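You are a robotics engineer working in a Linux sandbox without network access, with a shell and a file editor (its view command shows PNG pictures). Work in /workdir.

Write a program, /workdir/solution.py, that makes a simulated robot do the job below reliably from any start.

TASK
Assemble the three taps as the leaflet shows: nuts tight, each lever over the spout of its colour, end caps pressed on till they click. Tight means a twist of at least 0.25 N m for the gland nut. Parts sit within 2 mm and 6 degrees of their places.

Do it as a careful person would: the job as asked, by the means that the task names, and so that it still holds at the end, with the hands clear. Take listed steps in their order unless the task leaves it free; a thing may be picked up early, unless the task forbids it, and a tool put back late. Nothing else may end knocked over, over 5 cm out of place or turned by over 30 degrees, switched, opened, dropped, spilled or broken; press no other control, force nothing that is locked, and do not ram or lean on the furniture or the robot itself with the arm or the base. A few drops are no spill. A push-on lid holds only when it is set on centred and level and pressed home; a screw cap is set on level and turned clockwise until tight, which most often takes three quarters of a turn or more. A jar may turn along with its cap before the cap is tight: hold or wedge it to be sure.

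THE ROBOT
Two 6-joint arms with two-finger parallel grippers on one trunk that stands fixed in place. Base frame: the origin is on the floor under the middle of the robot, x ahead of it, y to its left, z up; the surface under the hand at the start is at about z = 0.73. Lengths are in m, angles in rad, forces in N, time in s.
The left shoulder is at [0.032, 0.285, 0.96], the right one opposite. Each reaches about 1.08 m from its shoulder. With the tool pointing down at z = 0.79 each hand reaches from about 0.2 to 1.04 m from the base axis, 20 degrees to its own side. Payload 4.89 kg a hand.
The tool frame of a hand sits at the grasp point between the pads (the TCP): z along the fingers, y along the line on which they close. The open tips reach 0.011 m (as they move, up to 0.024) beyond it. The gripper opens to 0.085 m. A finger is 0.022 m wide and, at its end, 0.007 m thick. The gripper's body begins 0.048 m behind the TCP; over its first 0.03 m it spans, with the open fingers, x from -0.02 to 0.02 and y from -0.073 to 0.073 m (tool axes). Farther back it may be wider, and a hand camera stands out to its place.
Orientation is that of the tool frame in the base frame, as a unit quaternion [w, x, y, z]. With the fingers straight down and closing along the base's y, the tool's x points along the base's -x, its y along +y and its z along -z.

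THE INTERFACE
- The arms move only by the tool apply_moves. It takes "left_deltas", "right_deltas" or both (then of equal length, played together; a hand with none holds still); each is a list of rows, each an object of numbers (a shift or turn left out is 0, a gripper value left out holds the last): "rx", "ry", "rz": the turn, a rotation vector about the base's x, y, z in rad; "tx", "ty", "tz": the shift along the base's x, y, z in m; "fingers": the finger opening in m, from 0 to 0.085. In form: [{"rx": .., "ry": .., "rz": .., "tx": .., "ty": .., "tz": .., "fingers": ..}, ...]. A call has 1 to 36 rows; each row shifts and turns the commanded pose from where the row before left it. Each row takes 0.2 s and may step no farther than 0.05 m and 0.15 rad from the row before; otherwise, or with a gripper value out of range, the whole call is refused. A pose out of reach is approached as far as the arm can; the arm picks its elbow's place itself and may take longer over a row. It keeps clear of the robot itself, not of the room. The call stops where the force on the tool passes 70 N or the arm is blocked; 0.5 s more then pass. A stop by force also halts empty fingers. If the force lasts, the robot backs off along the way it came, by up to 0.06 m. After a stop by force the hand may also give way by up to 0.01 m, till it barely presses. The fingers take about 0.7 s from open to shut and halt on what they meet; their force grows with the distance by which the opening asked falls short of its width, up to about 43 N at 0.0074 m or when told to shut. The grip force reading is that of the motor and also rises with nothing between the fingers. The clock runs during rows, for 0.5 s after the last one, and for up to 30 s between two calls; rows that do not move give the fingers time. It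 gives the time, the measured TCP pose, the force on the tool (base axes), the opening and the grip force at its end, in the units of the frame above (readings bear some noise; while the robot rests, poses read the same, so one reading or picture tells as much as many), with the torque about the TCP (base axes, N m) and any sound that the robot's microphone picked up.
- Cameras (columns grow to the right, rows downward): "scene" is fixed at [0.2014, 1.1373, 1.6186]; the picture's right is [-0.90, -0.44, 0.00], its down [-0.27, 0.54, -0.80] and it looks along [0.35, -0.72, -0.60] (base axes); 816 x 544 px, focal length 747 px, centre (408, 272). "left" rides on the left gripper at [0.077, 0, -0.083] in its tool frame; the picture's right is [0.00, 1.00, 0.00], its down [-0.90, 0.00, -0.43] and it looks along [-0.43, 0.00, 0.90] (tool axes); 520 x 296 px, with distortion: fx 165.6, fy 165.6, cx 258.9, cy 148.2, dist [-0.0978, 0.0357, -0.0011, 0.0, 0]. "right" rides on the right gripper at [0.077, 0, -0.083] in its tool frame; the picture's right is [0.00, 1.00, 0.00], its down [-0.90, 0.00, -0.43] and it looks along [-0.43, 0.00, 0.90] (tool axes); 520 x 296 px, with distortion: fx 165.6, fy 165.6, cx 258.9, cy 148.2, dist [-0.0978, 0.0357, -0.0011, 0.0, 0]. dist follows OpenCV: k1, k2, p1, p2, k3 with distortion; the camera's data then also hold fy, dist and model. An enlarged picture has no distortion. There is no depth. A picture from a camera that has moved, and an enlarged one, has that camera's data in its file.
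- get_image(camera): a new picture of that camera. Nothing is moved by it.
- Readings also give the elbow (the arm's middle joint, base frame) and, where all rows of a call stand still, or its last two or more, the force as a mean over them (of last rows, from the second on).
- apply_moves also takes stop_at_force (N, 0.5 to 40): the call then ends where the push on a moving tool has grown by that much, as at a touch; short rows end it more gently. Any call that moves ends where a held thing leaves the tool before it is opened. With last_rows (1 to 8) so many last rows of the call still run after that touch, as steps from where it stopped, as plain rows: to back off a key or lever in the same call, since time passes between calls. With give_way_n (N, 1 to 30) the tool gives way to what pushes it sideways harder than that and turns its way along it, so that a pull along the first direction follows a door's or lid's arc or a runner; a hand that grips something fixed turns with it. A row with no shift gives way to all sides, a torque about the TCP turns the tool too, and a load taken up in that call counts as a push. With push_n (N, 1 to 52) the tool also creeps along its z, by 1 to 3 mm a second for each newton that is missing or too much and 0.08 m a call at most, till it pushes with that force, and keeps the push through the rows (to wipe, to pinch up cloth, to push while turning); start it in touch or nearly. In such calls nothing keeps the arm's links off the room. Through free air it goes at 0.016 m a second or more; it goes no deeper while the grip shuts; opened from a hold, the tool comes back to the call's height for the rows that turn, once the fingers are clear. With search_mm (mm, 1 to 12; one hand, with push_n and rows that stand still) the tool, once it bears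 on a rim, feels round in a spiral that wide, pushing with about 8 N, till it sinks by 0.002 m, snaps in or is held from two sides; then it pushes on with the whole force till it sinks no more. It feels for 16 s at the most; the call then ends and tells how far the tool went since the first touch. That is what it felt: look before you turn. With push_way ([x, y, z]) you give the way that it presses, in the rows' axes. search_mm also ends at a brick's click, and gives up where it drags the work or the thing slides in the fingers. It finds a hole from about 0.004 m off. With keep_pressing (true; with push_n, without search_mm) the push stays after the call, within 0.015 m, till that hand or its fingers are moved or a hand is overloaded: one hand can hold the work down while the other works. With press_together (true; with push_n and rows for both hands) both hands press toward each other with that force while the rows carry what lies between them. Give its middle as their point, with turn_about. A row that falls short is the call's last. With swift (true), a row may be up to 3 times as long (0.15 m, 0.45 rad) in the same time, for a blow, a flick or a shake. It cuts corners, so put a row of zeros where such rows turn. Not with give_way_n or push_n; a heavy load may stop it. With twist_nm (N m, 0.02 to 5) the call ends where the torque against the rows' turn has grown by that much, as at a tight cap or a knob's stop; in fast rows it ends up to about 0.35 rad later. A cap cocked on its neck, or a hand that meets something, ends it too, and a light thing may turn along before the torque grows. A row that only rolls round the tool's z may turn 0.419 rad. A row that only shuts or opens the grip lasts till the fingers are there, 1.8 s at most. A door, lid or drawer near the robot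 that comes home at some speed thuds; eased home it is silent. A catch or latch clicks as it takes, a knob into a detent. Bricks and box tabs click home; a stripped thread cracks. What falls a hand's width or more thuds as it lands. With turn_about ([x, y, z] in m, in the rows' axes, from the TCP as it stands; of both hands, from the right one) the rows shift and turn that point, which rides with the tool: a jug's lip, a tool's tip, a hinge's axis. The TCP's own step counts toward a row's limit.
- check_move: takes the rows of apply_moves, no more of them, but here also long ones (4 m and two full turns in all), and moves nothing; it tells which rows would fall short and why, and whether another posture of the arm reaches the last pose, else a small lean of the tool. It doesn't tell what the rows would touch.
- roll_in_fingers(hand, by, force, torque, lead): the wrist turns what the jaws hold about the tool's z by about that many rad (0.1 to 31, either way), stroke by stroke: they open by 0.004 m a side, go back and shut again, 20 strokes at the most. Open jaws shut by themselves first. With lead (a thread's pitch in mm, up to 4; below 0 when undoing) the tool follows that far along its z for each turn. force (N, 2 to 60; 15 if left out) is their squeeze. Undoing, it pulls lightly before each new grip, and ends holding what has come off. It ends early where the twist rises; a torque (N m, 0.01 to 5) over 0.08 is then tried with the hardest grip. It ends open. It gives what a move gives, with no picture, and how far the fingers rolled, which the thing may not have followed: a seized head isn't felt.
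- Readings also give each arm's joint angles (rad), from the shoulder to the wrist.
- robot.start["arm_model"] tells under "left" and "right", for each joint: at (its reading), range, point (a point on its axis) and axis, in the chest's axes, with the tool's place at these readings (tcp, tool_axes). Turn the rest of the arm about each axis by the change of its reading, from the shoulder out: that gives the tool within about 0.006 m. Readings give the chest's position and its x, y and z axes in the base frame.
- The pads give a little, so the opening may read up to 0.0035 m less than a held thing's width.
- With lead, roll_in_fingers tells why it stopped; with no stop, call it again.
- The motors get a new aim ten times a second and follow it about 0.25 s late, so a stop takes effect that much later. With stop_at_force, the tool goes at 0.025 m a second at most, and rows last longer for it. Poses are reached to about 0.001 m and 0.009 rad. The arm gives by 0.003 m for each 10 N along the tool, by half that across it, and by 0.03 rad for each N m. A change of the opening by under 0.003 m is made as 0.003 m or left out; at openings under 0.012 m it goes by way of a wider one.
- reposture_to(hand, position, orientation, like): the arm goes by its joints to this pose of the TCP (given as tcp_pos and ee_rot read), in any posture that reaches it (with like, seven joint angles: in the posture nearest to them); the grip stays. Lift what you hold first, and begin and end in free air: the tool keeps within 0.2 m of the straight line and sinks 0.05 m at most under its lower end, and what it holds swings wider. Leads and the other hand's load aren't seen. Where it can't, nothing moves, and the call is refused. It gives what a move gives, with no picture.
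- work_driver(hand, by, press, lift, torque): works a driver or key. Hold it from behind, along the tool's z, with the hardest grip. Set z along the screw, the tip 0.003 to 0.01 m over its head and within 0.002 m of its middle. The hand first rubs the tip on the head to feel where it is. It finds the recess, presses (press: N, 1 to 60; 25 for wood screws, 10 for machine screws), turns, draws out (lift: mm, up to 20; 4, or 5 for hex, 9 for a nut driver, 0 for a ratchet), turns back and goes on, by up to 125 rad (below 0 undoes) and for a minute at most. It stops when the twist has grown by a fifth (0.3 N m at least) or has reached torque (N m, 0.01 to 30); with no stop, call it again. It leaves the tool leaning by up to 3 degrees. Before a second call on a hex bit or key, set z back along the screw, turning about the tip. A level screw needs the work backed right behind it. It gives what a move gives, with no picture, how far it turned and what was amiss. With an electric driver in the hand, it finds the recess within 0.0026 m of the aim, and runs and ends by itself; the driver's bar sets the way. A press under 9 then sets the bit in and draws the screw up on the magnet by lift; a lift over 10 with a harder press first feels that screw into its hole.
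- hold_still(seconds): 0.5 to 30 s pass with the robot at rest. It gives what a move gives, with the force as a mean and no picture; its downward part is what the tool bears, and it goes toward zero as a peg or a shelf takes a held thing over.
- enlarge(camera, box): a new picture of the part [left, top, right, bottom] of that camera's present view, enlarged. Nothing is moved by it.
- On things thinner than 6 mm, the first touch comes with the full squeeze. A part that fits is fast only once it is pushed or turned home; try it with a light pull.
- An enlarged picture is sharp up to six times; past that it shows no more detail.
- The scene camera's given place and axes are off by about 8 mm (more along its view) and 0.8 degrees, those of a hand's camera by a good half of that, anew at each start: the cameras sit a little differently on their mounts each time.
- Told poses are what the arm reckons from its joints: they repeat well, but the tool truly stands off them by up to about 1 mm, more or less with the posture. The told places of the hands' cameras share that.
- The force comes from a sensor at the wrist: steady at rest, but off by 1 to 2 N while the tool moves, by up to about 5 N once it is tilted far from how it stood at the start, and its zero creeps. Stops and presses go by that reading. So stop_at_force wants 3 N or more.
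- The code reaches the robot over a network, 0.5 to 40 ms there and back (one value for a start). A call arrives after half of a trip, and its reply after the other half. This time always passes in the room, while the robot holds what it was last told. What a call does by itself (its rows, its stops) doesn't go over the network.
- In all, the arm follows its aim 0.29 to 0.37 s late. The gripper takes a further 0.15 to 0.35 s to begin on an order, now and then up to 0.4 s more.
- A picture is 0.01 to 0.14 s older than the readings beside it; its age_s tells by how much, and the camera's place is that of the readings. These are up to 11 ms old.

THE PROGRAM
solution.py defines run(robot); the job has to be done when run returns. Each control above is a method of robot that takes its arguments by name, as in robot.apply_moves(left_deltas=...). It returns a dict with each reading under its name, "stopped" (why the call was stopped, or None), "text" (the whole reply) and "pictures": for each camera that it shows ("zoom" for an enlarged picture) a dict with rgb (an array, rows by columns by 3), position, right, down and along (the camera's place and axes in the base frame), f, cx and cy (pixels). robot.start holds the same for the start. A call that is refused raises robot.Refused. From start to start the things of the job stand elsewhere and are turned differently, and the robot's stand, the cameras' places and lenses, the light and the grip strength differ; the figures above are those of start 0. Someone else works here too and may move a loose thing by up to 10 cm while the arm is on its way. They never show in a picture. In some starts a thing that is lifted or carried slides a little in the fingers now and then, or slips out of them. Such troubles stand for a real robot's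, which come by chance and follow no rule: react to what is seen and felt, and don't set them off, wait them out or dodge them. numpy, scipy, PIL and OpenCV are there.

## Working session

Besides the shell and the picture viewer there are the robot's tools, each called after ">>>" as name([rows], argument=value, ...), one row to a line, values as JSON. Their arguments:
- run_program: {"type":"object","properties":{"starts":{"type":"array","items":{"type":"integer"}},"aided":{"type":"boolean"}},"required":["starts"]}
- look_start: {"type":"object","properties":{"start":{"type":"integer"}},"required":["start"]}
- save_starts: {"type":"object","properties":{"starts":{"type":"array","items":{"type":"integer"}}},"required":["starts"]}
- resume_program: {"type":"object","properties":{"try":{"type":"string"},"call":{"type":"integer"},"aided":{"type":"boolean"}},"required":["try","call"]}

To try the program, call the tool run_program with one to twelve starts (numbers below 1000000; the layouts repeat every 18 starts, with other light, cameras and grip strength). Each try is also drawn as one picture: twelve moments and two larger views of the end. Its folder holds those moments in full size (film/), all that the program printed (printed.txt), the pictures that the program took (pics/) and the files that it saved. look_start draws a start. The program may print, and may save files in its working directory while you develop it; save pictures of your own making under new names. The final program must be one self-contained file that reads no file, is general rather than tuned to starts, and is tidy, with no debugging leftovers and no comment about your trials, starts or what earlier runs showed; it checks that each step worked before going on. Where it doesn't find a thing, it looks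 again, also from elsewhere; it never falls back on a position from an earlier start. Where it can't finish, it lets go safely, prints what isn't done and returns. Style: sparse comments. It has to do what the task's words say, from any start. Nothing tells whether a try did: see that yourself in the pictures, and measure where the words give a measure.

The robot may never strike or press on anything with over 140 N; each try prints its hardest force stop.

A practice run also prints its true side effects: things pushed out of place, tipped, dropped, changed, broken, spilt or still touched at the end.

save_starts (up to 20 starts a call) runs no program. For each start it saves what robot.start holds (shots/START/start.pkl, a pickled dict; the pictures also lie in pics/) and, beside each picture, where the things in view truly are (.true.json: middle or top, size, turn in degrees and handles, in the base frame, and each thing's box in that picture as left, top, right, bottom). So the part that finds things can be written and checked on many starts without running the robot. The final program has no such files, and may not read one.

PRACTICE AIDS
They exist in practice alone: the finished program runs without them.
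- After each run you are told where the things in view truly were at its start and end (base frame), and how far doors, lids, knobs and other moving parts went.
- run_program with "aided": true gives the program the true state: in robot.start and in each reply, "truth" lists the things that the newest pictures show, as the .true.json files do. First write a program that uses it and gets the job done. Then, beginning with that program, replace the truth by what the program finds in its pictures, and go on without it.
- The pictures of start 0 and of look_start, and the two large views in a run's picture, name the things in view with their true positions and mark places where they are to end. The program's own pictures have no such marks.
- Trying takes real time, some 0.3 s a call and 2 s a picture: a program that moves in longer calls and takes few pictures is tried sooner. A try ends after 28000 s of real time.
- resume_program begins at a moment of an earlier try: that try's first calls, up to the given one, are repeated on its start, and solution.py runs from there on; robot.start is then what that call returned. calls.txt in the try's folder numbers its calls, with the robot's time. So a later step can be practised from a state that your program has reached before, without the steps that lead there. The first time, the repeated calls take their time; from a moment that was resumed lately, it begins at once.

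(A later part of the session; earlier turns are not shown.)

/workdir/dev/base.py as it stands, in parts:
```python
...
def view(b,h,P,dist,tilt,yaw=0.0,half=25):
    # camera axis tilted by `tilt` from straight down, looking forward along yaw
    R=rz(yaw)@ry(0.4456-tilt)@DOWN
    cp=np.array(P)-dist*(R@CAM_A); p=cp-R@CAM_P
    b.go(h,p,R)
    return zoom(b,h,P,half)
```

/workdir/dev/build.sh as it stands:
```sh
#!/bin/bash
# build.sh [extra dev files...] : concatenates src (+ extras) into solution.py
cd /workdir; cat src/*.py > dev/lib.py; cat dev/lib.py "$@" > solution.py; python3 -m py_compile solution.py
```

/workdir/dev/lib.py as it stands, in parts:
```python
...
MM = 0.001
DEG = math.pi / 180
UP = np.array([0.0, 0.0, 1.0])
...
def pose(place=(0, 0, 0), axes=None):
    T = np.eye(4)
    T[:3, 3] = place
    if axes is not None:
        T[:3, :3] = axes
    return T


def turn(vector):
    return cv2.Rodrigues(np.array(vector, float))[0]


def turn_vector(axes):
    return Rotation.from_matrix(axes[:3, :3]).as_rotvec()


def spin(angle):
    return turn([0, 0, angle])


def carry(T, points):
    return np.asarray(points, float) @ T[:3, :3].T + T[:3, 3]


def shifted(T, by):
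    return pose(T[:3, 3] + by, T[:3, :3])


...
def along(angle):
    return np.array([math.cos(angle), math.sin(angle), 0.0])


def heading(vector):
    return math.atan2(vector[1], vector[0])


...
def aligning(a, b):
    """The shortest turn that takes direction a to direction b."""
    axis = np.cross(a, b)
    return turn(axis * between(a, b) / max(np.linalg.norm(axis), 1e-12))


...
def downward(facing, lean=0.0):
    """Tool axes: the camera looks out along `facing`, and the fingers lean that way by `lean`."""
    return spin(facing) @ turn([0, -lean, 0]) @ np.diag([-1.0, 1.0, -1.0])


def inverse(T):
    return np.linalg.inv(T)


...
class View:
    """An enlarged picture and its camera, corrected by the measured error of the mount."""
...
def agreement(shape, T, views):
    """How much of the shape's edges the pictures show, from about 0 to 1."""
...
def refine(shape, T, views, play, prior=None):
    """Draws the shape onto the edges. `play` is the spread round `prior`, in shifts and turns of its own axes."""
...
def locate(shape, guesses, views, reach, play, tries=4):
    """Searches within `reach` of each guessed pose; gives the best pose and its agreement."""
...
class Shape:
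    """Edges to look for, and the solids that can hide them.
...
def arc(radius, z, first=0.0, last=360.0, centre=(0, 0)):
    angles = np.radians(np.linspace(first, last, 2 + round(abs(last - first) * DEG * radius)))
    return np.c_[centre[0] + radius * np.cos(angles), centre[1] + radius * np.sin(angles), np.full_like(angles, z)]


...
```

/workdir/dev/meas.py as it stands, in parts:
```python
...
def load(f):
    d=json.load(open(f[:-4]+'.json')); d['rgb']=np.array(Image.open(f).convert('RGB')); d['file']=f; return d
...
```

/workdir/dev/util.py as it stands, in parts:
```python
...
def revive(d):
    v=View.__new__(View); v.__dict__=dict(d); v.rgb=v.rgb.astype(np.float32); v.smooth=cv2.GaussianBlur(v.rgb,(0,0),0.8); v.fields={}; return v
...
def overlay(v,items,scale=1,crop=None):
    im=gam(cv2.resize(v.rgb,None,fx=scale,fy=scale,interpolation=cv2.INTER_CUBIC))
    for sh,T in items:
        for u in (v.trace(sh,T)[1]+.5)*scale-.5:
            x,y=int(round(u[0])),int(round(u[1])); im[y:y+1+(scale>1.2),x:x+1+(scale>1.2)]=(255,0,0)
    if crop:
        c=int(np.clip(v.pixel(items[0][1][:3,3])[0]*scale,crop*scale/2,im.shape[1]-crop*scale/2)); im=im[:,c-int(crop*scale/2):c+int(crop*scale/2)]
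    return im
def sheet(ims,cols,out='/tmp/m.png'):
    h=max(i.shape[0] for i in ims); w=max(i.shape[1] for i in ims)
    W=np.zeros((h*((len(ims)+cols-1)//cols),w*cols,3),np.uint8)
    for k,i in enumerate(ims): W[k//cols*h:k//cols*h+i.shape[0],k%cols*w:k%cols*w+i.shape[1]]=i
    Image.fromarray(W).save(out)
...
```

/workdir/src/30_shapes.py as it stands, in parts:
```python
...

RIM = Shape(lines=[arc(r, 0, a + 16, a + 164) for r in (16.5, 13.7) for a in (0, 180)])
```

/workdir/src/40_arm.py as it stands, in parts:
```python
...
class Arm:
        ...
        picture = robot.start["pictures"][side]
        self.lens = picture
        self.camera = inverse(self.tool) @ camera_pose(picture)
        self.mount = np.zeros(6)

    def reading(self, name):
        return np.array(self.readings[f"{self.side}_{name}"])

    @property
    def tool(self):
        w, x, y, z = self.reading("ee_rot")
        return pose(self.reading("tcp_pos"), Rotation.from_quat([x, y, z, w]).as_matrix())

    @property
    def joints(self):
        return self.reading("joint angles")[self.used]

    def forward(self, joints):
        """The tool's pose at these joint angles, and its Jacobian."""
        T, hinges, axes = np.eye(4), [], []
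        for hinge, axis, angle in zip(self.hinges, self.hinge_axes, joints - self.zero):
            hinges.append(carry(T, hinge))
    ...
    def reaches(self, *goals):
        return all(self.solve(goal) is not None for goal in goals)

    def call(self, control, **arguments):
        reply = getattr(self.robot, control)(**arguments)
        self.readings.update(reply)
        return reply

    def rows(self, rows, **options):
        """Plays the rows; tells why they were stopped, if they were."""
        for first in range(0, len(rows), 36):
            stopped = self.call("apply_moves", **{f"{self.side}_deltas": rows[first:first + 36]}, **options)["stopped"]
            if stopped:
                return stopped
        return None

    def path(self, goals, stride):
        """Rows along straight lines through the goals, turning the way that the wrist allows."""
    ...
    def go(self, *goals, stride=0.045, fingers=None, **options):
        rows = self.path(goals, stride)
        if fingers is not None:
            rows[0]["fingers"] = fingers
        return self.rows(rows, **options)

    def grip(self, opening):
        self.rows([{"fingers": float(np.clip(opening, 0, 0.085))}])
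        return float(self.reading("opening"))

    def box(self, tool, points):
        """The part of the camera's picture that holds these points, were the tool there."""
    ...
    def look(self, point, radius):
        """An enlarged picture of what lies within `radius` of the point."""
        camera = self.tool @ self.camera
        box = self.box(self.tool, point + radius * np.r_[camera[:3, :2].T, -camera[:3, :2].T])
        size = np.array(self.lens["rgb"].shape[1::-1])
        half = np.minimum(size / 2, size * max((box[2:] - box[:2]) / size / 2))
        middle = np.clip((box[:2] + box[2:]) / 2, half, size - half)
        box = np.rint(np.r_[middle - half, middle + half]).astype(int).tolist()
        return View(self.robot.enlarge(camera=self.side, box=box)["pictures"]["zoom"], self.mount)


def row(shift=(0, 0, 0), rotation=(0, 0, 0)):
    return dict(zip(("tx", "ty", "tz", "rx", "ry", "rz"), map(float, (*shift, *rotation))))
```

View /tmp/m.png

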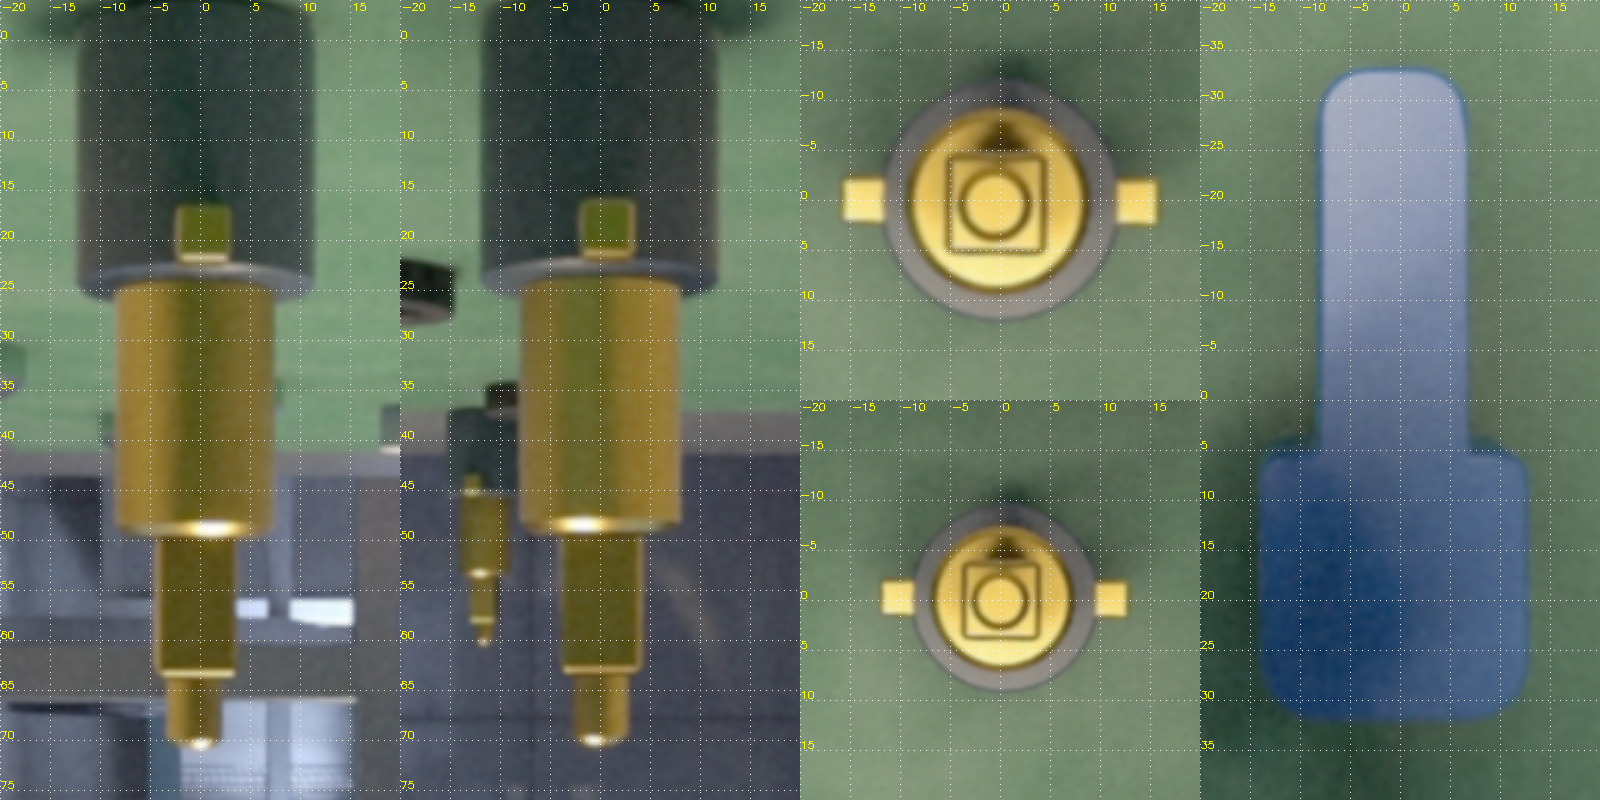

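```bash
cd /workdir; cat > /tmp/t.py <<'EOF'
def run(robot):
    np.set_printoptions(precision=1,suppress=True,linewidth=200)
    R=dict(robot.start); L=Arm(robot,R,'left')
    L.go(pose([0.78,0.2,0.95],downward(0.3)))
    C=[L.tool]
    def err():
        T=L.tool; return np.r_[(T[:3,3]-C[0][:3,3]),turn_vector(T[:3,:3]@C[0][:3,:3].T)]*1000
    def mv(tag,rows,**k):
        for r in rows: C[0]=pose(C[0][:3,3]+r[:3],turn(r[3:])@C[0][:3,:3])
        L.rows([row(r[:3],r[3:]) for r in rows],**k); e=err(); return e
    Z=np.zeros(6)
    rng=np.random.default_rng(0)
    def show(tag,es): es=np.array(es); print(tag,'mean',es.mean(0),'sd',es.std(0))
    for tag,size,n,z in (('big',0.03,2,0),('big+2',0.03,2,2),('big+6',0.03,2,6),('3mm',0.003,1,0),('3mm+2',0.003,1,2),('3mm+6',0.003,1,6),('slow 3mm',0.0005,6,2)):
        es=[]
        for k in range(5):
            d=rng.normal(size=3); d*=size/np.linalg.norm(d); d[2]=abs(d[2])
            for s in (1,-1): es.append(mv(tag,[np.r_[s*d,0,0,0]]*n+[Z]*z))
        show(tag,es)
    for size in (0.001,0.003,0.01):
        es=[]
        for k in range(10): es.append(mv('',[np.r_[0,0,-size,0,0,0]]+[Z]*2))
        show('down %g'%size,es); print(np.array(es)[:,0],np.array(es)[:,1],np.array(es)[:,3],np.array(es)[:,4])
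        mv('',[np.r_[0,0,size*2,0,0,0]]*5)
    es=[]
    for k in range(12): es.append(mv('',[np.r_[0.0002,0,0,0,0,0],np.r_[0,0,0.004,0,0,0],np.r_[0,0,-0.004,0,0,0],Z,Z]))
    print(np.array(es).T)
EOF
dev/build.sh /tmp/t.py
```

```text
(no output)
```

>>> run_program(starts=[9])

```text
start 9: the program ran to its end; ended at 173 s after 116 calls; force stops 0; side effects: none; picture: runs/009_start9/film.png
truly, at the start (base frame, m): tap bar middle [0.658, 0.361, 0.782], turned 82.0 degrees; tap cartridge middle [0.811, 0.322, 0.774], turned 92.0 degrees; sealing ring middle [0.772, 0.458, 0.742], turned 126.0 degrees; chrome collar middle [0.805, 0.025, 0.743], turned -90.0 degrees; white lever middle [0.724, -0.054, 0.745], turned -41.0 degrees; tap cartridge middle [0.778, 0.693, 0.774], turned 79.0 degrees; sealing ring middle [0.649, 0.641, 0.742], turned -34.0 degrees; chrome collar middle [0.821, -0.069, 0.743], turned -128.0 degrees; orange lever middle [0.652, -0.227, 0.743], turned 43.0 degrees; tap cartridge middle [0.949, 0.562, 0.742], turned -97.0 degrees; sealing ring middle [0.796, 0.63, 0.742], turned -86.0 degrees; chrome collar middle [0.868, 0.086, 0.743], turned -92.0 degrees; blue lever middle [0.721, 0.026, 0.745], turned -55.0 degrees; gland nut middle [0.513, 0.524, 0.745], turned 3.0 degrees; end cap middle [0.635, 0.11, 0.743], turned -167.0 degrees; gland nut middle [0.519, 0.609, 0.746], turned -48.0 degrees
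truly, at the end (base frame, m): tap bar middle [0.658, 0.361, 0.782], turned 82.0 degrees; tap cartridge middle [0.811, 0.322, 0.774], turned 92.0 degrees; sealing ring middle [0.772, 0.458, 0.742], turned 126.0 degrees; chrome collar middle [0.805, 0.025, 0.743], turned -90.0 degrees; white lever middle [0.724, -0.054, 0.745], turned -41.0 degrees; tap cartridge middle [0.778, 0.693, 0.774], turned 79.0 degrees; sealing ring middle [0.649, 0.641, 0.742], turned -34.0 degrees; chrome collar middle [0.821, -0.069, 0.743], turned -128.0 degrees; orange lever middle [0.652, -0.227, 0.743], turned 43.0 degrees; tap cartridge middle [0.949, 0.562, 0.742], turned -97.0 degrees; sealing ring middle [0.796, 0.63, 0.742], turned -86.0 degrees; chrome collar middle [0.868, 0.086, 0.743], turned -92.0 degrees; blue lever middle [0.721, 0.026, 0.745], turned -55.0 degrees; gland nut middle [0.513, 0.524, 0.745], turned 3.0 degrees; end cap middle [0.635, 0.11, 0.743], turned -167.0 degrees; gland nut middle [0.519, 0.609, 0.746], turned -48.0 degrees
big mean [-0.2 -0.4 -0.2  1.4  0.2  0.2] sd [0.2 0.3 0.3 1.3 1.5 0.6]
big+2 mean [-0.4 -0.3 -0.3  2.   0.3  0. ] sd [0.3 0.2 0.3 0.  0.  0. ]
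big+6 mean [-0.4 -0.4 -0.2  2.   0.3  0. ] sd [0.3 0.3 0.3 0.  0.  0. ]
3mm mean [-0.2 -0.4 -0.2  1.9  0.5  0. ] sd [0.2 0.2 0.2 0.1 0.6 0. ]
3mm+2 mean [-0.3 -0.3 -0.1  2.   0.3  0. ] sd [0.2 0.3 0.2 0.  0.  0. ]
3mm+6 mean [-0.2 -0.4 -0.2  2.   0.3  0. ] sd [0.3 0.2 0.2 0.  0.  0. ]
slow 3mm mean [-0.3 -0.3 -0.1  2.   0.3  0. ] sd [0.1 0.4 0.2 0.  0.  0. ]
down 0.001 mean [-0.2 -0.8 -0.3  2.   0.3  0. ] sd [0.1 0.1 0.1 0.  0.  0. ]
[-0.3  0.  -0.2 -0.2 -0.1 -0.2 -0.1 -0.2 -0.2 -0.2] [-0.8 -1.  -0.8 -0.9 -0.9 -0.7 -0.9 -0.8 -0.7 -0.8] [2. 2. 2. 2. 2. 2. 2. 2. 2. 2.] [0.3 0.3 0.3 0.3 0.3 0.3 0.3 0.3 0.3 0.3]
down 0.003 mean [-0.  -0.7 -0.3  2.   0.3  0. ] sd [0.1 0.1 0.1 0.  0.  0. ]
[ 0.2  0.  -0.1  0.  -0.1 -0.1 -0.1 -0.2  0.   0.1] [-0.9 -0.8 -0.7 -0.7 -0.7 -0.8 -0.7 -0.7 -0.7 -0.6] [2. 2. 2. 2. 2. 2. 2. 2. 2. 2.] [0.3 0.3 0.3 0.3 0.3 0.3 0.3 0.3 0.3 0.3]
down 0.01 mean [-0.4 -0.4 -0.2  2.   0.3  0. ] sd [0.3 0.3 0.3 0.  0.  0. ]
[-0.3  0.2  0.  -0.1 -0.6 -0.5 -0.7 -0.5 -0.8 -0.6] [-0.7 -0.6 -0.8 -0.8  0.  -0.4 -0.1 -0.1 -0.2 -0.2] [2. 2. 2. 2. 2. 2. 2. 2. 2. 2.] [0.3 0.3 0.3 0.3 0.3 0.3 0.3 0.3 0.3 0.3]
[[ 0.1 -0.2 -0.5 -0.7 -0.3 -0.5 -0.9 -0.4 -0.7 -0.9 -0.2 -0.5]
 [-0.7 -0.7 -0.7 -0.6 -0.5 -0.5 -0.4 -0.8 -0.7 -0.6 -0.4 -0.3]
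 [-0.3 -0.2 -0.4  0.2 -0.4 -0.3 -0.1 -0.2 -0.4  0.4 -0.3  0. ]
 [ 2.   2.   2.   2.   2.   2.   2.   2.   2.   2.   2.   2. ]
 [ 0.3  0.3  0.3  0.3  0.3  0.3  0.3  0.3  0.3  0.3  0.3  0.3]
 [ 0.   0.   0.   0.   0.   0.   0.   0.   0.   0.   0.   0. ]]
```

```bash
cd /workdir; cat > /tmp/a.py <<'EOF'
import sys; sys.path.insert(0,'/workdir/dev')
from util import *
D=pickle.load(open('/workdir/runs/008_start9/meas.pkl','rb'))
V={k:[revive(d) for d in v] for k,v in D.items() if k!='mount'}
def rect(x0,x1,y0,y1,z): return [(x0,y0,z),(x1,y0,z),(x1,y1,z),(x0,y1,z),(x0,y0,z)]
def cart(rb=11.9,zb=24.8,rs=8,zs=49.5,rs2=7,zs2=50.5,q=4,zq=64.5,rp=2.7,zp=71,rp2=2,l1=16,lw=2.3,lz0=19.6,lz1=24.2,zf=0.3):
    lines=[arc(rb,zb),arc(rb,zf),arc(rs,zb+.2),arc(rs,zs),arc(rs2,zs2),rect(-q,q,-q,q,zq),arc(rp2,72)]
    lines+=[[(a*q,b*q,zs2),(a*q,b*q,zq)] for a in (-1,1) for b in (-1,1)]
    for s in (-1,1):
        lines+=[[(s*12,-lw,z),(s*l1,-lw,z),(s*l1,lw,z),(s*12,lw,z)] for z in (lz0,lz1)]+[[(s*l1,b*lw,lz0),(s*l1,b*lw,lz1)] for b in (-1,1)]
    return Shape(tubes=[(0,rb,0,zb),(0,rs,zb,zs),(0,rp,zq,72)],blocks=[(-q,q,-q,q,zs,zq),(-l1,l1,-lw,lw,lz0,lz1)],lines=lines,walls=[(rb,0,zb),(rs,zb,zs),(rp,zq,zp)])
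def lever(a=13.5,b=13.5,b2=13.5,w=7.5,L=52,r=6,r2=2.5,r3=5.5,h=13.3,z0=0.5):
    def half(z): return np.r_[[(0,b,z)],arc(r,z,90,0,(a-r,b-r)),arc(r2,z,0,-90,(a-r2,r2-b2)),[(w,-b2,z)],arc(r3,z,0,-90,(w-r3,r3-L)),[(0,-L,z)]]
    return Shape(blocks=[(-a,a,-b2+r2,b-r,0,h),(-a+2,a-2,-b2+.5,b-2,0,h),(-a+r,a-r,-b2,b,0,h),(-w,w,-L+r3,0,0,h),(-w+2,w-2,-L+1.2,0,0,h)],lines=[half(z)*[s,1,1] for z in (z0,h) for s in (-1,1)])
def tune(fn,T,vs,fixed=()):
    import inspect
    P={k:v.default for k,v in inspect.signature(fn).parameters.items()}
    T,s=locate(fn(**P),[T],vs,0.005,[.02]*3+[.003,.003,.1])
    for it in range(3):
        for k in P:
            if k in fixed: continue
            ds=np.arange(-1.2,1.21,.1) if it==0 else np.arange(-.5,.51,.1)
            sc=[agreement(fn(**{**P,k:P[k]+d}),T,vs) for d in ds]
            sc=np.convolve(sc,[1,2,1],'same'); P[k]=round(P[k]+ds[np.argmax(sc)],1)
        T=refine(fn(**P),T,vs,[.02]*3+[.003,.003,.1]); print(P,agreement(fn(**P),T,vs),T[:3,3]*1000,heading(T[:3,0])/DEG)
    return fn(**P),T
c,Tc=tune(cart,pose([.810,.322,.7375],spin(92*DEG)),V['cart'])
l,Tl=tune(lever,pose([.721,.026,.7375],spin(-55*DEG))@pose([0,.019,0]),V['lever'],('h',))
sheet([overlay(v,[(c,Tc)],1.5,200) for v in V['cart'][:5]]+[overlay(v,[(l,Tl)],1.5,200) for v in V['lever'][:5]],5)
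EOF
python3 /tmp/a.py
```

```text
{'rb': 11.8, 'zb': 25.5, 'rs': 8.0, 'zs': 49.1, 'rs2': 7.2, 'zs2': 50.5, 'q': 3.8, 'zq': 64.1, 'rp': 2.8, 'zp': 69.9, 'rp2': 2.0, 'l1': 15.6, 'lw': 2.3, 'lz0': 20.7, 'lz1': 24.9, 'zf': -0.8} 0.63258374 [810.05 321.96 737.74] 92.15589620102388
{'rb': 11.8, 'zb': 25.5, 'rs': 7.9, 'zs': 49.1, 'rs2': 7.1, 'zs2': 50.6, 'q': 3.8, 'zq': 64.2, 'rp': 2.8, 'zp': 69.5, 'rp2': 2.0, 'l1': 15.6, 'lw': 2.3, 'lz0': 20.7, 'lz1': 24.9, 'zf': -0.9} 0.6352369 [810.03 321.94 737.72] 92.16214747540774
{'rb': 11.8, 'zb': 25.5, 'rs': 7.9, 'zs': 49.2, 'rs2': 7.2, 'zs2': 50.6, 'q': 3.8, 'zq': 64.1, 'rp': 2.9, 'zp': 69.1, 'rp2': 2.0, 'l1': 15.6, 'lw': 2.3, 'lz0': 20.8, 'lz1': 24.9, 'zf': -0.8} 0.63373077 [810.02 321.92 737.69] 92.16012158186372
{'a': 13.4, 'b': 13.4, 'b2': 13.5, 'w': 7.5, 'L': 52.1, 'r': 6.1, 'r2': 2.8, 'r3': 5.5, 'h': 13.3, 'z0': 0.5} 0.7565951 [736.05  37.23 736.82] -55.13447788525691
{'a': 13.4, 'b': 13.4, 'b2': 13.6, 'w': 7.5, 'L': 52.2, 'r': 6.2, 'r2': 2.7, 'r3': 5.5, 'h': 13.3, 'z0': 0.3} 0.75543183 [736.12  37.24 736.85] -55.17008406367115
{'a': 13.4, 'b': 13.3, 'b2': 13.6, 'w': 7.4, 'L': 52.3, 'r': 6.2, 'r2': 2.8, 'r3': 5.5, 'h': 13.3, 'z0': 0.3} 0.7567615 [736.19  37.27 736.81] -55.119674822325756
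```

View /tmp/m.png

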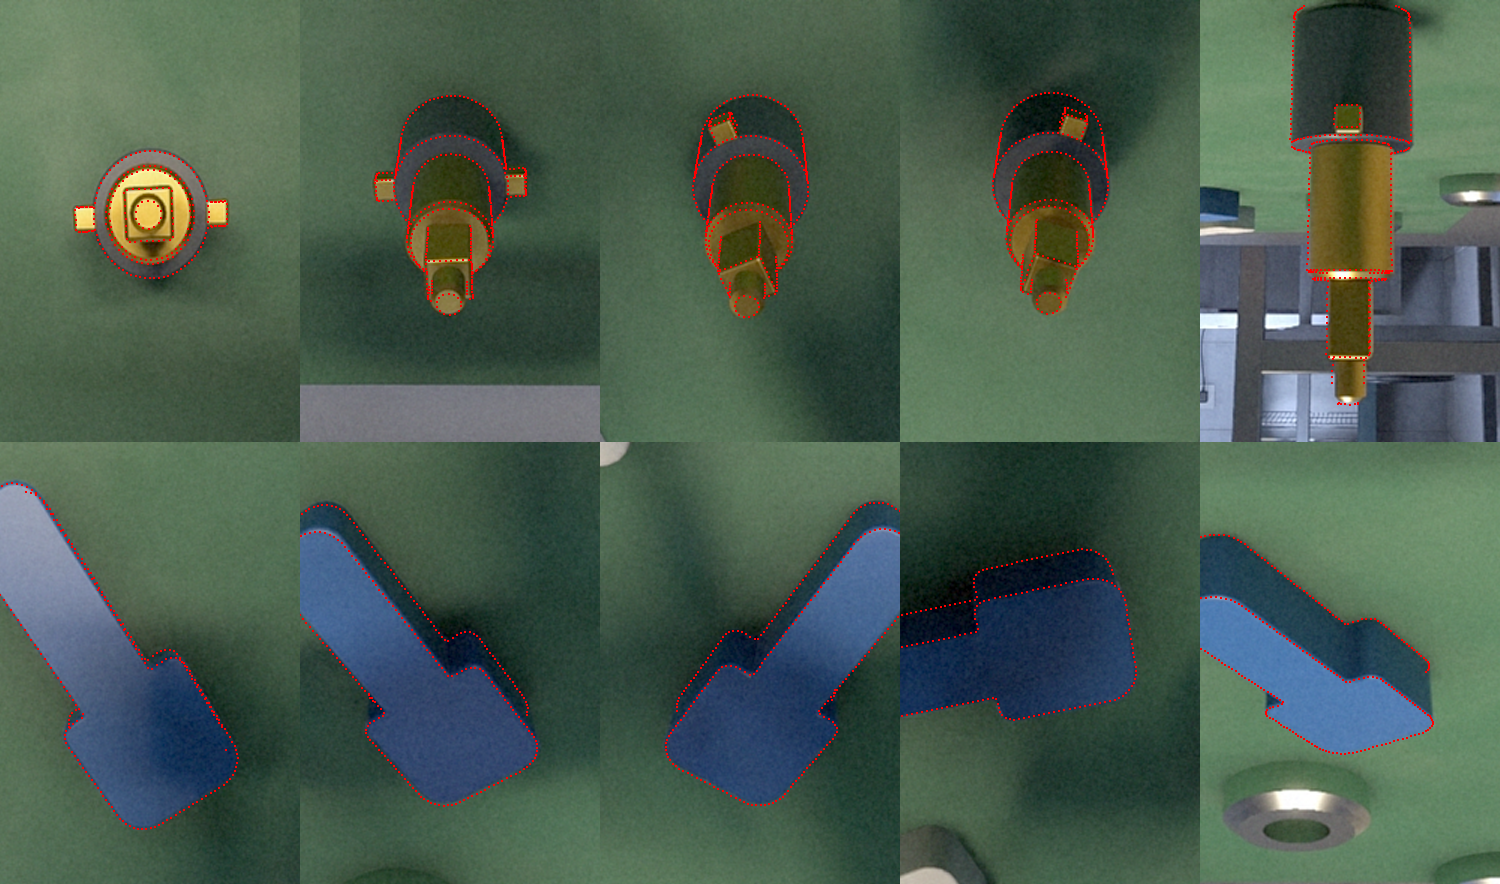

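```bash
cd /workdir; python3 - <<'EOF'
p='/workdir/src/30_shapes.py'; s=open(p).read()
s=s[:s.index('RIM = Shape')]
s+='''def rectangle(x0, x1, y0, y1, z):
    return [(x0, y0, z), (x1, y0, z), (x1, y1, z), (x0, y1, z), (x0, y0, z)]


def lever_outline(z):
    half = np.r_[[(0, 13.4, z)], arc(6.1, z, 90, 0, (7.3, 7.3)), arc(2.8, z, 0, -90, (10.6, -10.7)),
                 [(7.5, -13.5, z)], arc(5.5, z, 0, -90, (2, -46.6)), [(0, -52.1, z)]]
    return [half, half * [-1, 1, 1]]


SIGNS = (-1, 1)
SPINDLE = ([arc(7.9, 50), arc(7.1, 51.3), rectangle(-3.8, 3.8, -3.8, 3.8, 64.9), arc(2, 72.7)]
           + [[(3.8 * a, 3.8 * b, 51.3), (3.8 * a, 3.8 * b, 64.9)] for a in SIGNS for b in SIGNS])
LUGS = ([[(12 * a, -2.3, z), (15.6 * a, -2.3, z), (15.6 * a, 2.3, z), (12 * a, 2.3, z)]
         for a in SIGNS for z in (21.5, 25.7)]
        + [[(15.6 * a, 2.3 * b, 21.5), (15.6 * a, 2.3 * b, 25.7)] for a in SIGNS for b in SIGNS])

# Each part has its origin in the middle of its foot; the lever's is under its socket, with the handle along -y.
CARTRIDGE = Shape(tubes=[(0, 11.8, 0, 26.2), (0, 7.9, 26, 50.5), (0, 2.8, 64.5, 72.4)],
                  blocks=[(-3.8, 3.8, -3.8, 3.8, 50, 64.9), (-15.6, 15.6, -2.3, 2.3, 21.5, 25.7)],
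                  lines=[arc(11.8, 0), arc(11.8, 26.2), arc(7.9, 26.3)] + SPINDLE + LUGS,
                  walls=[(11.8, 0, 26), (7.9, 26.5, 50), (2.8, 65, 71)])
RING = Shape(tubes=[(8.9, 14.5, 0, 7.6)], walls=[(14.5, 0.5, 7)],
             lines=[arc(14.5, 0.4), arc(14.5, 7.3), arc(9.6, 7.8), arc(8.7, 6.7), arc(8.7, 0.8)])
NUT = Shape(tubes=[(8.9, 21.2, 16.5, 20), (17, 21.4, 0, 17)], walls=[(21.7, 0.5, 17)],
            lines=[arc(21.1, 19.8), arc(8.9, 19.8), arc(21.6, 0.4), arc(17, 0)])
COLLAR = Shape(tubes=[(8.6, 19, 0, 8), (8.6, 14.9, 7, 11)], walls=[(19, 0.5, 7.5)],
               lines=[arc(8.6, 11), arc(14.9, 11), arc(19, 7.9), arc(19, 0), arc(8.8, 0)])
LEVER = Shape(blocks=[(-13.4, 13.4, -10.7, 7.3, 0, 13.3), (-11.4, 11.4, -13, 11.4, 0, 13.3),
                      (-7.5, 7.5, -46.6, 13.4, 0, 13.3), (-5.5, 5.5, -51, 0, 0, 13.3)],
              lines=lever_outline(0.3) + lever_outline(13.3))
CAP = Shape(tubes=[(0, 9.6, 0, 9.2), (0, 8, 9, 10.8)], walls=[(9.7, 0.5, 9)],
            lines=[arc(8, 10.8), arc(9.6, 9.2), arc(9.7, 0.3)])
RIM = Shape(lines=[arc(r, 0, a + 16, a + 164) for r in (16.5, 13.75) for a in (0, 180)])

'''
open(p,'w').write(s)
p='/workdir/src/40_arm.py'; s=open(p).read()
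s=s.replace('''    def grip(self, opening):''','''    def settle(self, goal, point):
        """Goes to the goal and trims what is left of the error at `point`, given in the tool's axes."""
        self.go(goal)
        for _ in range(3):
            error = carry(goal, point) - carry(self.tool, point)
            if np.linalg.norm(error[:2]) < 0.35 * MM:
                break
            self.rows([row(error + 2 * MM * UP), row(-2 * MM * UP)])

    def grip(self, opening):''')
s=s.replace('''        return View(self.robot.enlarge(camera=self.side, box=box)["pictures"]["zoom"], self.mount)
''','''        view = View(self.robot.enlarge(camera=self.side, box=box)["pictures"]["zoom"], self.mount)
        view.hiders.append((fingers(self.opening), self.tool))
        return view
''')
s=s.replace('''    @property
    def joints(self):''','''    @property
    def opening(self):
        return float(self.reading("opening"))

    @property
    def joints(self):''')
s=s.replace('''        return float(self.reading("opening"))

    def box''','''        return self.opening

    def box''')
s=s.replace('''def row(shift''','''def tip_reach(opening):
    """How far the fingertips reach beyond the TCP."""
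    return np.interp(opening / MM, [0, 18, 30, 44, 60, 85], [24, 24.2, 23.5, 21.6, 18.6, 11]) * MM


def fingers(opening):
    inner, tip = opening / MM / 2 + 0.5, tip_reach(opening) / MM
    return Shape(blocks=[(-12, 12, *sorted((side * inner, side * (inner + 14))), tip - 70, tip + 0.5) for side in SIGNS])


def row(shift''')
open(p,'w').write(s)
EOF
cat > /tmp/t.py <<'EOF'
import pickle
np.set_printoptions(precision=2,suppress=True,linewidth=200,legacy='1.25')
LOG=[]
def tilts(T,amounts=(12,24)):
    return [T]+[pose(T[:3,3],turn(a*DEG*along(k*math.pi/4))@T[:3,:3]) for a in amounts for k in range(8)]
def keep(tag,shape,T,views):
    LOG.append((tag,shape,T,[{**v.__dict__,'smooth':None,'fields':{},'rgb':v.rgb.astype(np.uint8)} for v in views]))
    pickle.dump([(t,s.__dict__,T,[{**v,'hiders':[(h.__dict__,p) for h,p in v['hiders']]} for v in vs]) for t,s,T,vs in LOG],open('log.pkl','wb'))
def run(robot):
    R=dict(robot.start); L=Arm(robot,R,'left'); Rt=Arm(robot,R,'right')
    Rt.go(pose([0.45,-0.55,1.05],downward(0)))
    L.mount=np.array([1.47,-2.12,5.68,0.84,-4.61,-5.87])*MM
    rim=pose([.6419,.36315,.8252],spin(82.2*DEG))
    def st(tag,s=None,H=None):
        f=(L.tool@H)[:3,3]-rim[:3,3] if H is not None else L.tool[:3,3]
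        print('   ',tag,R['clock'],f*1000,'F',L.reading('wrist_force'),'M',L.reading('moment'),L.opening,L.reading('gripper_force'),s)
        extra=[l for l in R['text'].split('\n') if not l.startswith(('left_','right_','chest','clock','left joints','stopped in row'))]
        if extra: print('      ',extra)
    def high(): return pose(np.r_[L.tool[:2,3],0.96],L.tool[:3,:3])
    for name,shape,P,yaw,h,w,tip,entry,seat in (
        ('cart',CARTRIDGE,[.811,.322],92,72,16,30,0,-28),('ring',RING,[.772,.458],0,8,29,1.7,45,0),('nut',NUT,[.513,.524],0,20,43,3,45,0),
        ('collar',COLLAR,[.805,.025],0,11,38,1.7,45,8),('lever',LEVER,[.7361,.0372],-55,13,27,2,45,23),('cap',CAP,[.635,.11],0,11,19.4,2,45,37)):
        print(name)
        P=np.r_[P,.7373 if name!='nut' else .735]; G=pose(P,spin(yaw*DEG))
        face={'cart':92-90-0,'lever':-55+90,'nut':0}.get(name,0)*DEG
        vs=[]
        A=pose(P+spin(face)@[0.06,0,0.06+h*MM],downward(face))
        L.go(high(),pose(np.r_[A[:2,3],.96],A[:3,:3]),A,fingers=0.085); vs.append(L.look(P+h*MM/2*UP,0.04))
        L.go(pose(P+[0,0,0.05+h*MM],downward(face))); vs.append(L.look(P+h*MM/2*UP,0.04))
        T,s=locate(shape,tilts(G) if name=='nut' else [G],vs,0.008,[.02]*3+[.3 if name=='nut' else .003]*2+[.2 if name in('cart','lever') else .001]); print('  at',T[:3,3]*1000,T[:3,2],heading(T[:3,0])/DEG,s); keep(name,shape,T,vs)
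        if name in('cart','lever'): face=heading(T[:3,0])+(-1 if name=='cart' else 1)*math.pi/2
        ax=aligning(UP,T[:3,2])@downward(face); Gp=pose(carry(T,[0,0,tip*MM+tip_reach(w*MM)]),ax)
        L.go(shifted(Gp,T[:3,2]*(0.004+(h-tip)*MM)),fingers=(w+14)*MM); L.rows([{}]*2)
        s=L.go(Gp,stride=0.004,stop_at_force=6); st('down',s)
        if name=='ring':
            for o in (0.031,0.028,0.025): L.grip(o); st('grip')
            L.grip(0.028); st('grip')
        else: L.grip(0); st('grip')
        H0=inverse(L.tool)@T
        L.go(shifted(L.tool,0.01*UP),high()); st('lifted')
        want=rim@pose([0,0,0]); 
        H=H0
        face=rim[:3,:3]@[0,-1,0]
        def goal(z,H,tgt):
            if name in('cart','lever'): return tgt@pose([0,0,z])@inverse(H)
            Hh=aligning(-UP,H[:3,2]); ax=downward(heading(face))@Hh.T
            return pose(tgt[:3,3]+z*UP-ax@H[:3,3],ax)
        tg=rim if name!='lever' else rim
        if name=='lever' and not L.reaches(goal(0.1,H,tg)): print('unreachable')
        g=goal(entry*MM+0.045,H,tg); L.go(pose(np.r_[g[:2,3],max(.96,g[2,3])],g[:3,:3]),g)
        v=L.look(carry(L.tool@H,[0,0,h*MM/2]),0.035 if name!='cart' else 0.04)
        T,s=locate(shape,[L.tool@H],[v],0.005,[.003]*3+[.03]*2+[.05 if name in('cart','lever') else .001]); H=inverse(L.tool)@T; keep(name+' held',shape,T,[v])
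        print('  held',(H[:3,3]-H0[:3,3])*1000,H[:3,3]*1000,turn_vector(inverse(H0)@H)/DEG,s)
        if name=='cart':
            v=L.look(rim[:3,3],0.028); v.hiders.append((shape,T)); tg,s=locate(RIM,[rim],[v],0.005,[.01,.01,.0003,.001,.001,.001]); keep('rim',RIM,tg,[v])
        else:
            C=rim@pose([0,0,-0.028]); sh=Shape(tubes=[(0,7.9,26,50.5),(0,2.8,64.5,72.4)],blocks=[(-3.8,3.8,-3.8,3.8,50,64.9)],lines=SPINDLE if name!='cap' else [SPINDLE[2],SPINDLE[3]],walls=[(2.8,65,71)])
            v=L.look(carry(C,[0,0,.055]),0.028); v.hiders.append((shape,T)); tg,s=locate(sh,[C],[v],0.005,[.01,.01,.001,.001,.001,.05]); keep('spindle',sh,tg,[v]); tg=tg@pose([0,0,.028])
        print('  target',(tg[:3,3]-rim[:3,3])*1000,heading(tg[:3,0])/DEG,s); tg[2,3]=rim[2,3]
        L.settle(goal(entry*MM+0.004,H,tg),H[:3,3]); st('hover',None,H)
        n=int((entry-seat+4+12)/2)
        s=L.rows([row([0,0,-0.002])]*n,stop_at_force=5); st('descend',s,H)
        s=L.rows([{}]*4,push_n=8); st('push8',s,H)
        if name=='nut':
            for k in range(3):
                o=L.call('roll_in_fingers',hand='left',by=12,force=25,torque=0.35,lead=2); st('roll',o['stopped'],H)
                if 'twist' in o['text'] or 'tight' in o['text']: break
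        if name in('lever','cap'):
            s=L.rows([{}]*4,push_n=14); st('push14',s,H)
        L.grip((w+12)*MM); st('open',None,H)
        L.go(shifted(L.tool,0.06*UP))
        if name=='cap':
            L.grip(0); L.go(pose(tg[:3,3]+(0.056+0.024)*UP,L.tool[:3,:3])); s=L.rows([row([0,0,-0.001])]*20,stop_at_force=4); st('touch',s,pose([0,0,.024]))
            for f in (10,20,30,40): s=L.rows([{}]*5,push_n=f); st('push%d'%f,s,pose([0,0,.024]))
            L.go(shifted(L.tool,0.06*UP))
        v=L.look(rim[:3,3]+0.02*UP,0.04); keep(name+' done',RIM,rim,[v])
    L.go(high(),fingers=0.085)
    for f in (0,1.57):
        L.go(pose(rim[:3,3]+spin(f)@[-0.06,0,0.06],downward(f,0.8))); v=L.look(rim[:3,3]+0.02*UP,0.04); keep('side',RIM,rim,[v])
EOF
dev/build.sh /tmp/t.py
cat >> dev/util.py <<'EOF'
def mkshape(d):
    s=Shape.__new__(Shape); s.__dict__=d; return s
def loadlog(f):
    out=[]
    for t,s,T,vs in pickle.load(open(f,'rb')):
        vs=[revive(v) for v in vs]
        for v in vs: v.hiders=[(mkshape(h),p) for h,p in v.hiders]
        out.append((t,mkshape(s),T,vs))
    return out
def label(im,t):
    im=np.ascontiguousarray(im); cv2.putText(im,t,(2,12),0,.42,(255,255,0)); return im
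EOF
```

```text
(no output)
```

>>> run_program(starts=[9], aided=true)

```text
start 9: the program ran to its end; ended at 284 s after 140 calls; force stops 0; side effects: none; picture: runs/010_start9/film.png
truly, at the start (base frame, m): tap bar middle [0.658, 0.361, 0.782], turned 82.0 degrees; tap cartridge middle [0.811, 0.322, 0.774], turned 92.0 degrees; sealing ring middle [0.772, 0.458, 0.742], turned 126.0 degrees; chrome collar middle [0.805, 0.025, 0.743], turned -90.0 degrees; white lever middle [0.724, -0.054, 0.745], turned -41.0 degrees; tap cartridge middle [0.778, 0.693, 0.774], turned 79.0 degrees; sealing ring middle [0.649, 0.641, 0.742], turned -34.0 degrees; chrome collar middle [0.821, -0.069, 0.743], turned -128.0 degrees; orange lever middle [0.652, -0.227, 0.743], turned 43.0 degrees; tap cartridge middle [0.949, 0.562, 0.742], turned -97.0 degrees; sealing ring middle [0.796, 0.63, 0.742], turned -86.0 degrees; chrome collar middle [0.868, 0.086, 0.743], turned -92.0 degrees; blue lever middle [0.721, 0.026, 0.745], turned -55.0 degrees; gland nut middle [0.513, 0.524, 0.745], turned 3.0 degrees; end cap middle [0.635, 0.11, 0.743], turned -167.0 degrees; gland nut middle [0.519, 0.609, 0.746], turned -48.0 degrees
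truly, at the end (base frame, m): tap bar middle [0.658, 0.361, 0.782], turned 82.0 degrees; tap cartridge middle [0.643, 0.363, 0.836], turned 82.0 degrees; sealing ring middle [0.772, 0.458, 0.742], turned 124.0 degrees; chrome collar middle [0.644, 0.363, 0.844], turned -98.0 degrees; white lever middle [0.724, -0.054, 0.745], turned -41.0 degrees; tap cartridge middle [0.778, 0.693, 0.774], turned 79.0 degrees; sealing ring middle [0.649, 0.641, 0.742], turned -34.0 degrees; chrome collar middle [0.821, -0.069, 0.743], turned -128.0 degrees; orange lever middle [0.652, -0.227, 0.743], turned 43.0 degrees; tap cartridge middle [0.949, 0.562, 0.742], turned -97.0 degrees; sealing ring middle [0.796, 0.63, 0.742], turned -86.0 degrees; chrome collar middle [0.868, 0.086, 0.743], turned -92.0 degrees; blue lever middle [0.662, 0.36, 0.857], turned 82.0 degrees; gland nut middle [0.643, 0.363, 0.828], turned -6.0 degrees; end cap middle [0.643, 0.363, 0.87], turned -175.0 degrees; gland nut middle [0.519, 0.609, 0.746], turned -48.0 degrees
3  0.1] M [ 0.05  0.1  -0.02] 0.0274 41.5 None
  held [-2.88  0.44 -1.32] [-2.41  0.15 24.92] [0.74 0.13 0.56] 0.6575651
  target [-0.  0. -0.] 82.2 0.0
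    hover 230.8 [-1.01 -0.75 48.85] F [ 0.8 -0.4 -0.2] M [0.05 0.14 0.  ] 0.0274 40.4 None
    descend 234.1 [-0.51 -0.55 24.85] F [ 0.  -0.3  1.5] M [0.06 0.06 0.  ] 0.0274 41.0 stopped in row 14 (left hand): the force on the tool changed by as much as was asked; the commanded pose now lies on the row's line, as far along as the tool got
    push8 235.6 [-0.41 -0.4  24.65] F [-1.  -0.1  7.4] M [ 0.03  0.11 -0.01] 0.0274 40.8 None
    push14 237.0 [-0.11 -0.6  24.65] F [-2.  -0.2 12.4] M [0.   0.15 0.  ] 0.0274 40.8 None
    open 238.6 [-0.31 -0.65 24.75] F [ 0.4 -0.3  0.8] M [0.04 0.06 0.  ] 0.0389 0.1 None
cap
  at [633.93 110.25 736.71] [-0.  0.  1.] 8.781721596037097e-08 0.6658444
    down 251.0 [633.9 110.5 762.7] F [ 0.6 -0.6  0.6] M [0.1  0.08 0.01] 0.0333 0.2 None
    grip 252.4 [633.9 110.5 762.6] F [ 0.7 -0.8  0.5] M [0.11 0.12 0.01] 0.0189 41.2 None
    lifted 254.2 [634.1 110.3 960.1] F [-0.2 -0.3 -0.2] M [ 0.04 -0.04 -0.01] 0.0189 40.8 None
  held [-1.15  0.24  0.31] [-1.17 -0.07 26.2 ] [-0.07 -0.24  0.  ] 0.6726565
  target [ 0.58 -0.24  0.35] 82.20938637830899 0.47022417
    hover 258.3 [ 0.59 -0.02 48.39] F [ 0.6 -0.1 -0.1] M [-0.01  0.08 -0.01] 0.0189 40.8 None
    descend 260.4 [ 1.29  0.08 39.09] F [ 0.6 -0.1  2. ] M [0.   0.06 0.01] 0.0189 40.3 stopped in row 8 (left hand): the force on the tool changed by as much as was asked; the commanded pose now lies on the row's line, as far along as the tool got
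    push8 261.8 [ 1.69 -0.02 38.89] F [-0.1 -0.3  7.2] M [0.03 0.07 0.01] 0.0189 40.9 None
    push14 263.2 [ 2.54  0.17 38.69] F [-0.8 -0.5 14.1] M [0.   0.06 0.01] 0.0189 41.1 None
    open 264.9 [ 2.14  0.17 38.09] F [ 0.7 -0.7  0.7] M [0.09 0.11 0.  ] 0.0314 0.1 None
    touch 270.1 [ 1.   -0.69 51.6 ] F [ 0.2 -0.1  0.9] M [0.02 0.07 0.01] 0.0 31.1 stopped in row 8 (left hand): the force on the tool changed by as much as was asked; the commanded pose now lies on the row's line, as far along as the tool got
    push10 271.8 [ 1.5  -0.55 51.3 ] F [-0.5 -0.6 10.8] M [0.07 0.06 0.01] 0.0 31.2 None
    push20 273.4 [ 1.5  -0.46 50.  ] F [-0.7 -0.9 20.3] M [0.02 0.08 0.01] 0.0 30.8 None
       ['heard: snap']
    push30 275.0 [ 1.8  -0.46 49.9 ] F [-2.7 -0.6 29.4] M [-0.01  0.16  0.  ] 0.0 30.6 None
    push40 276.6 [ 2.   -0.31 49.7 ] F [-4.9 -0.9 40.2] M [ 0.05  0.24 -0.01] 0.0 31.4 None
```

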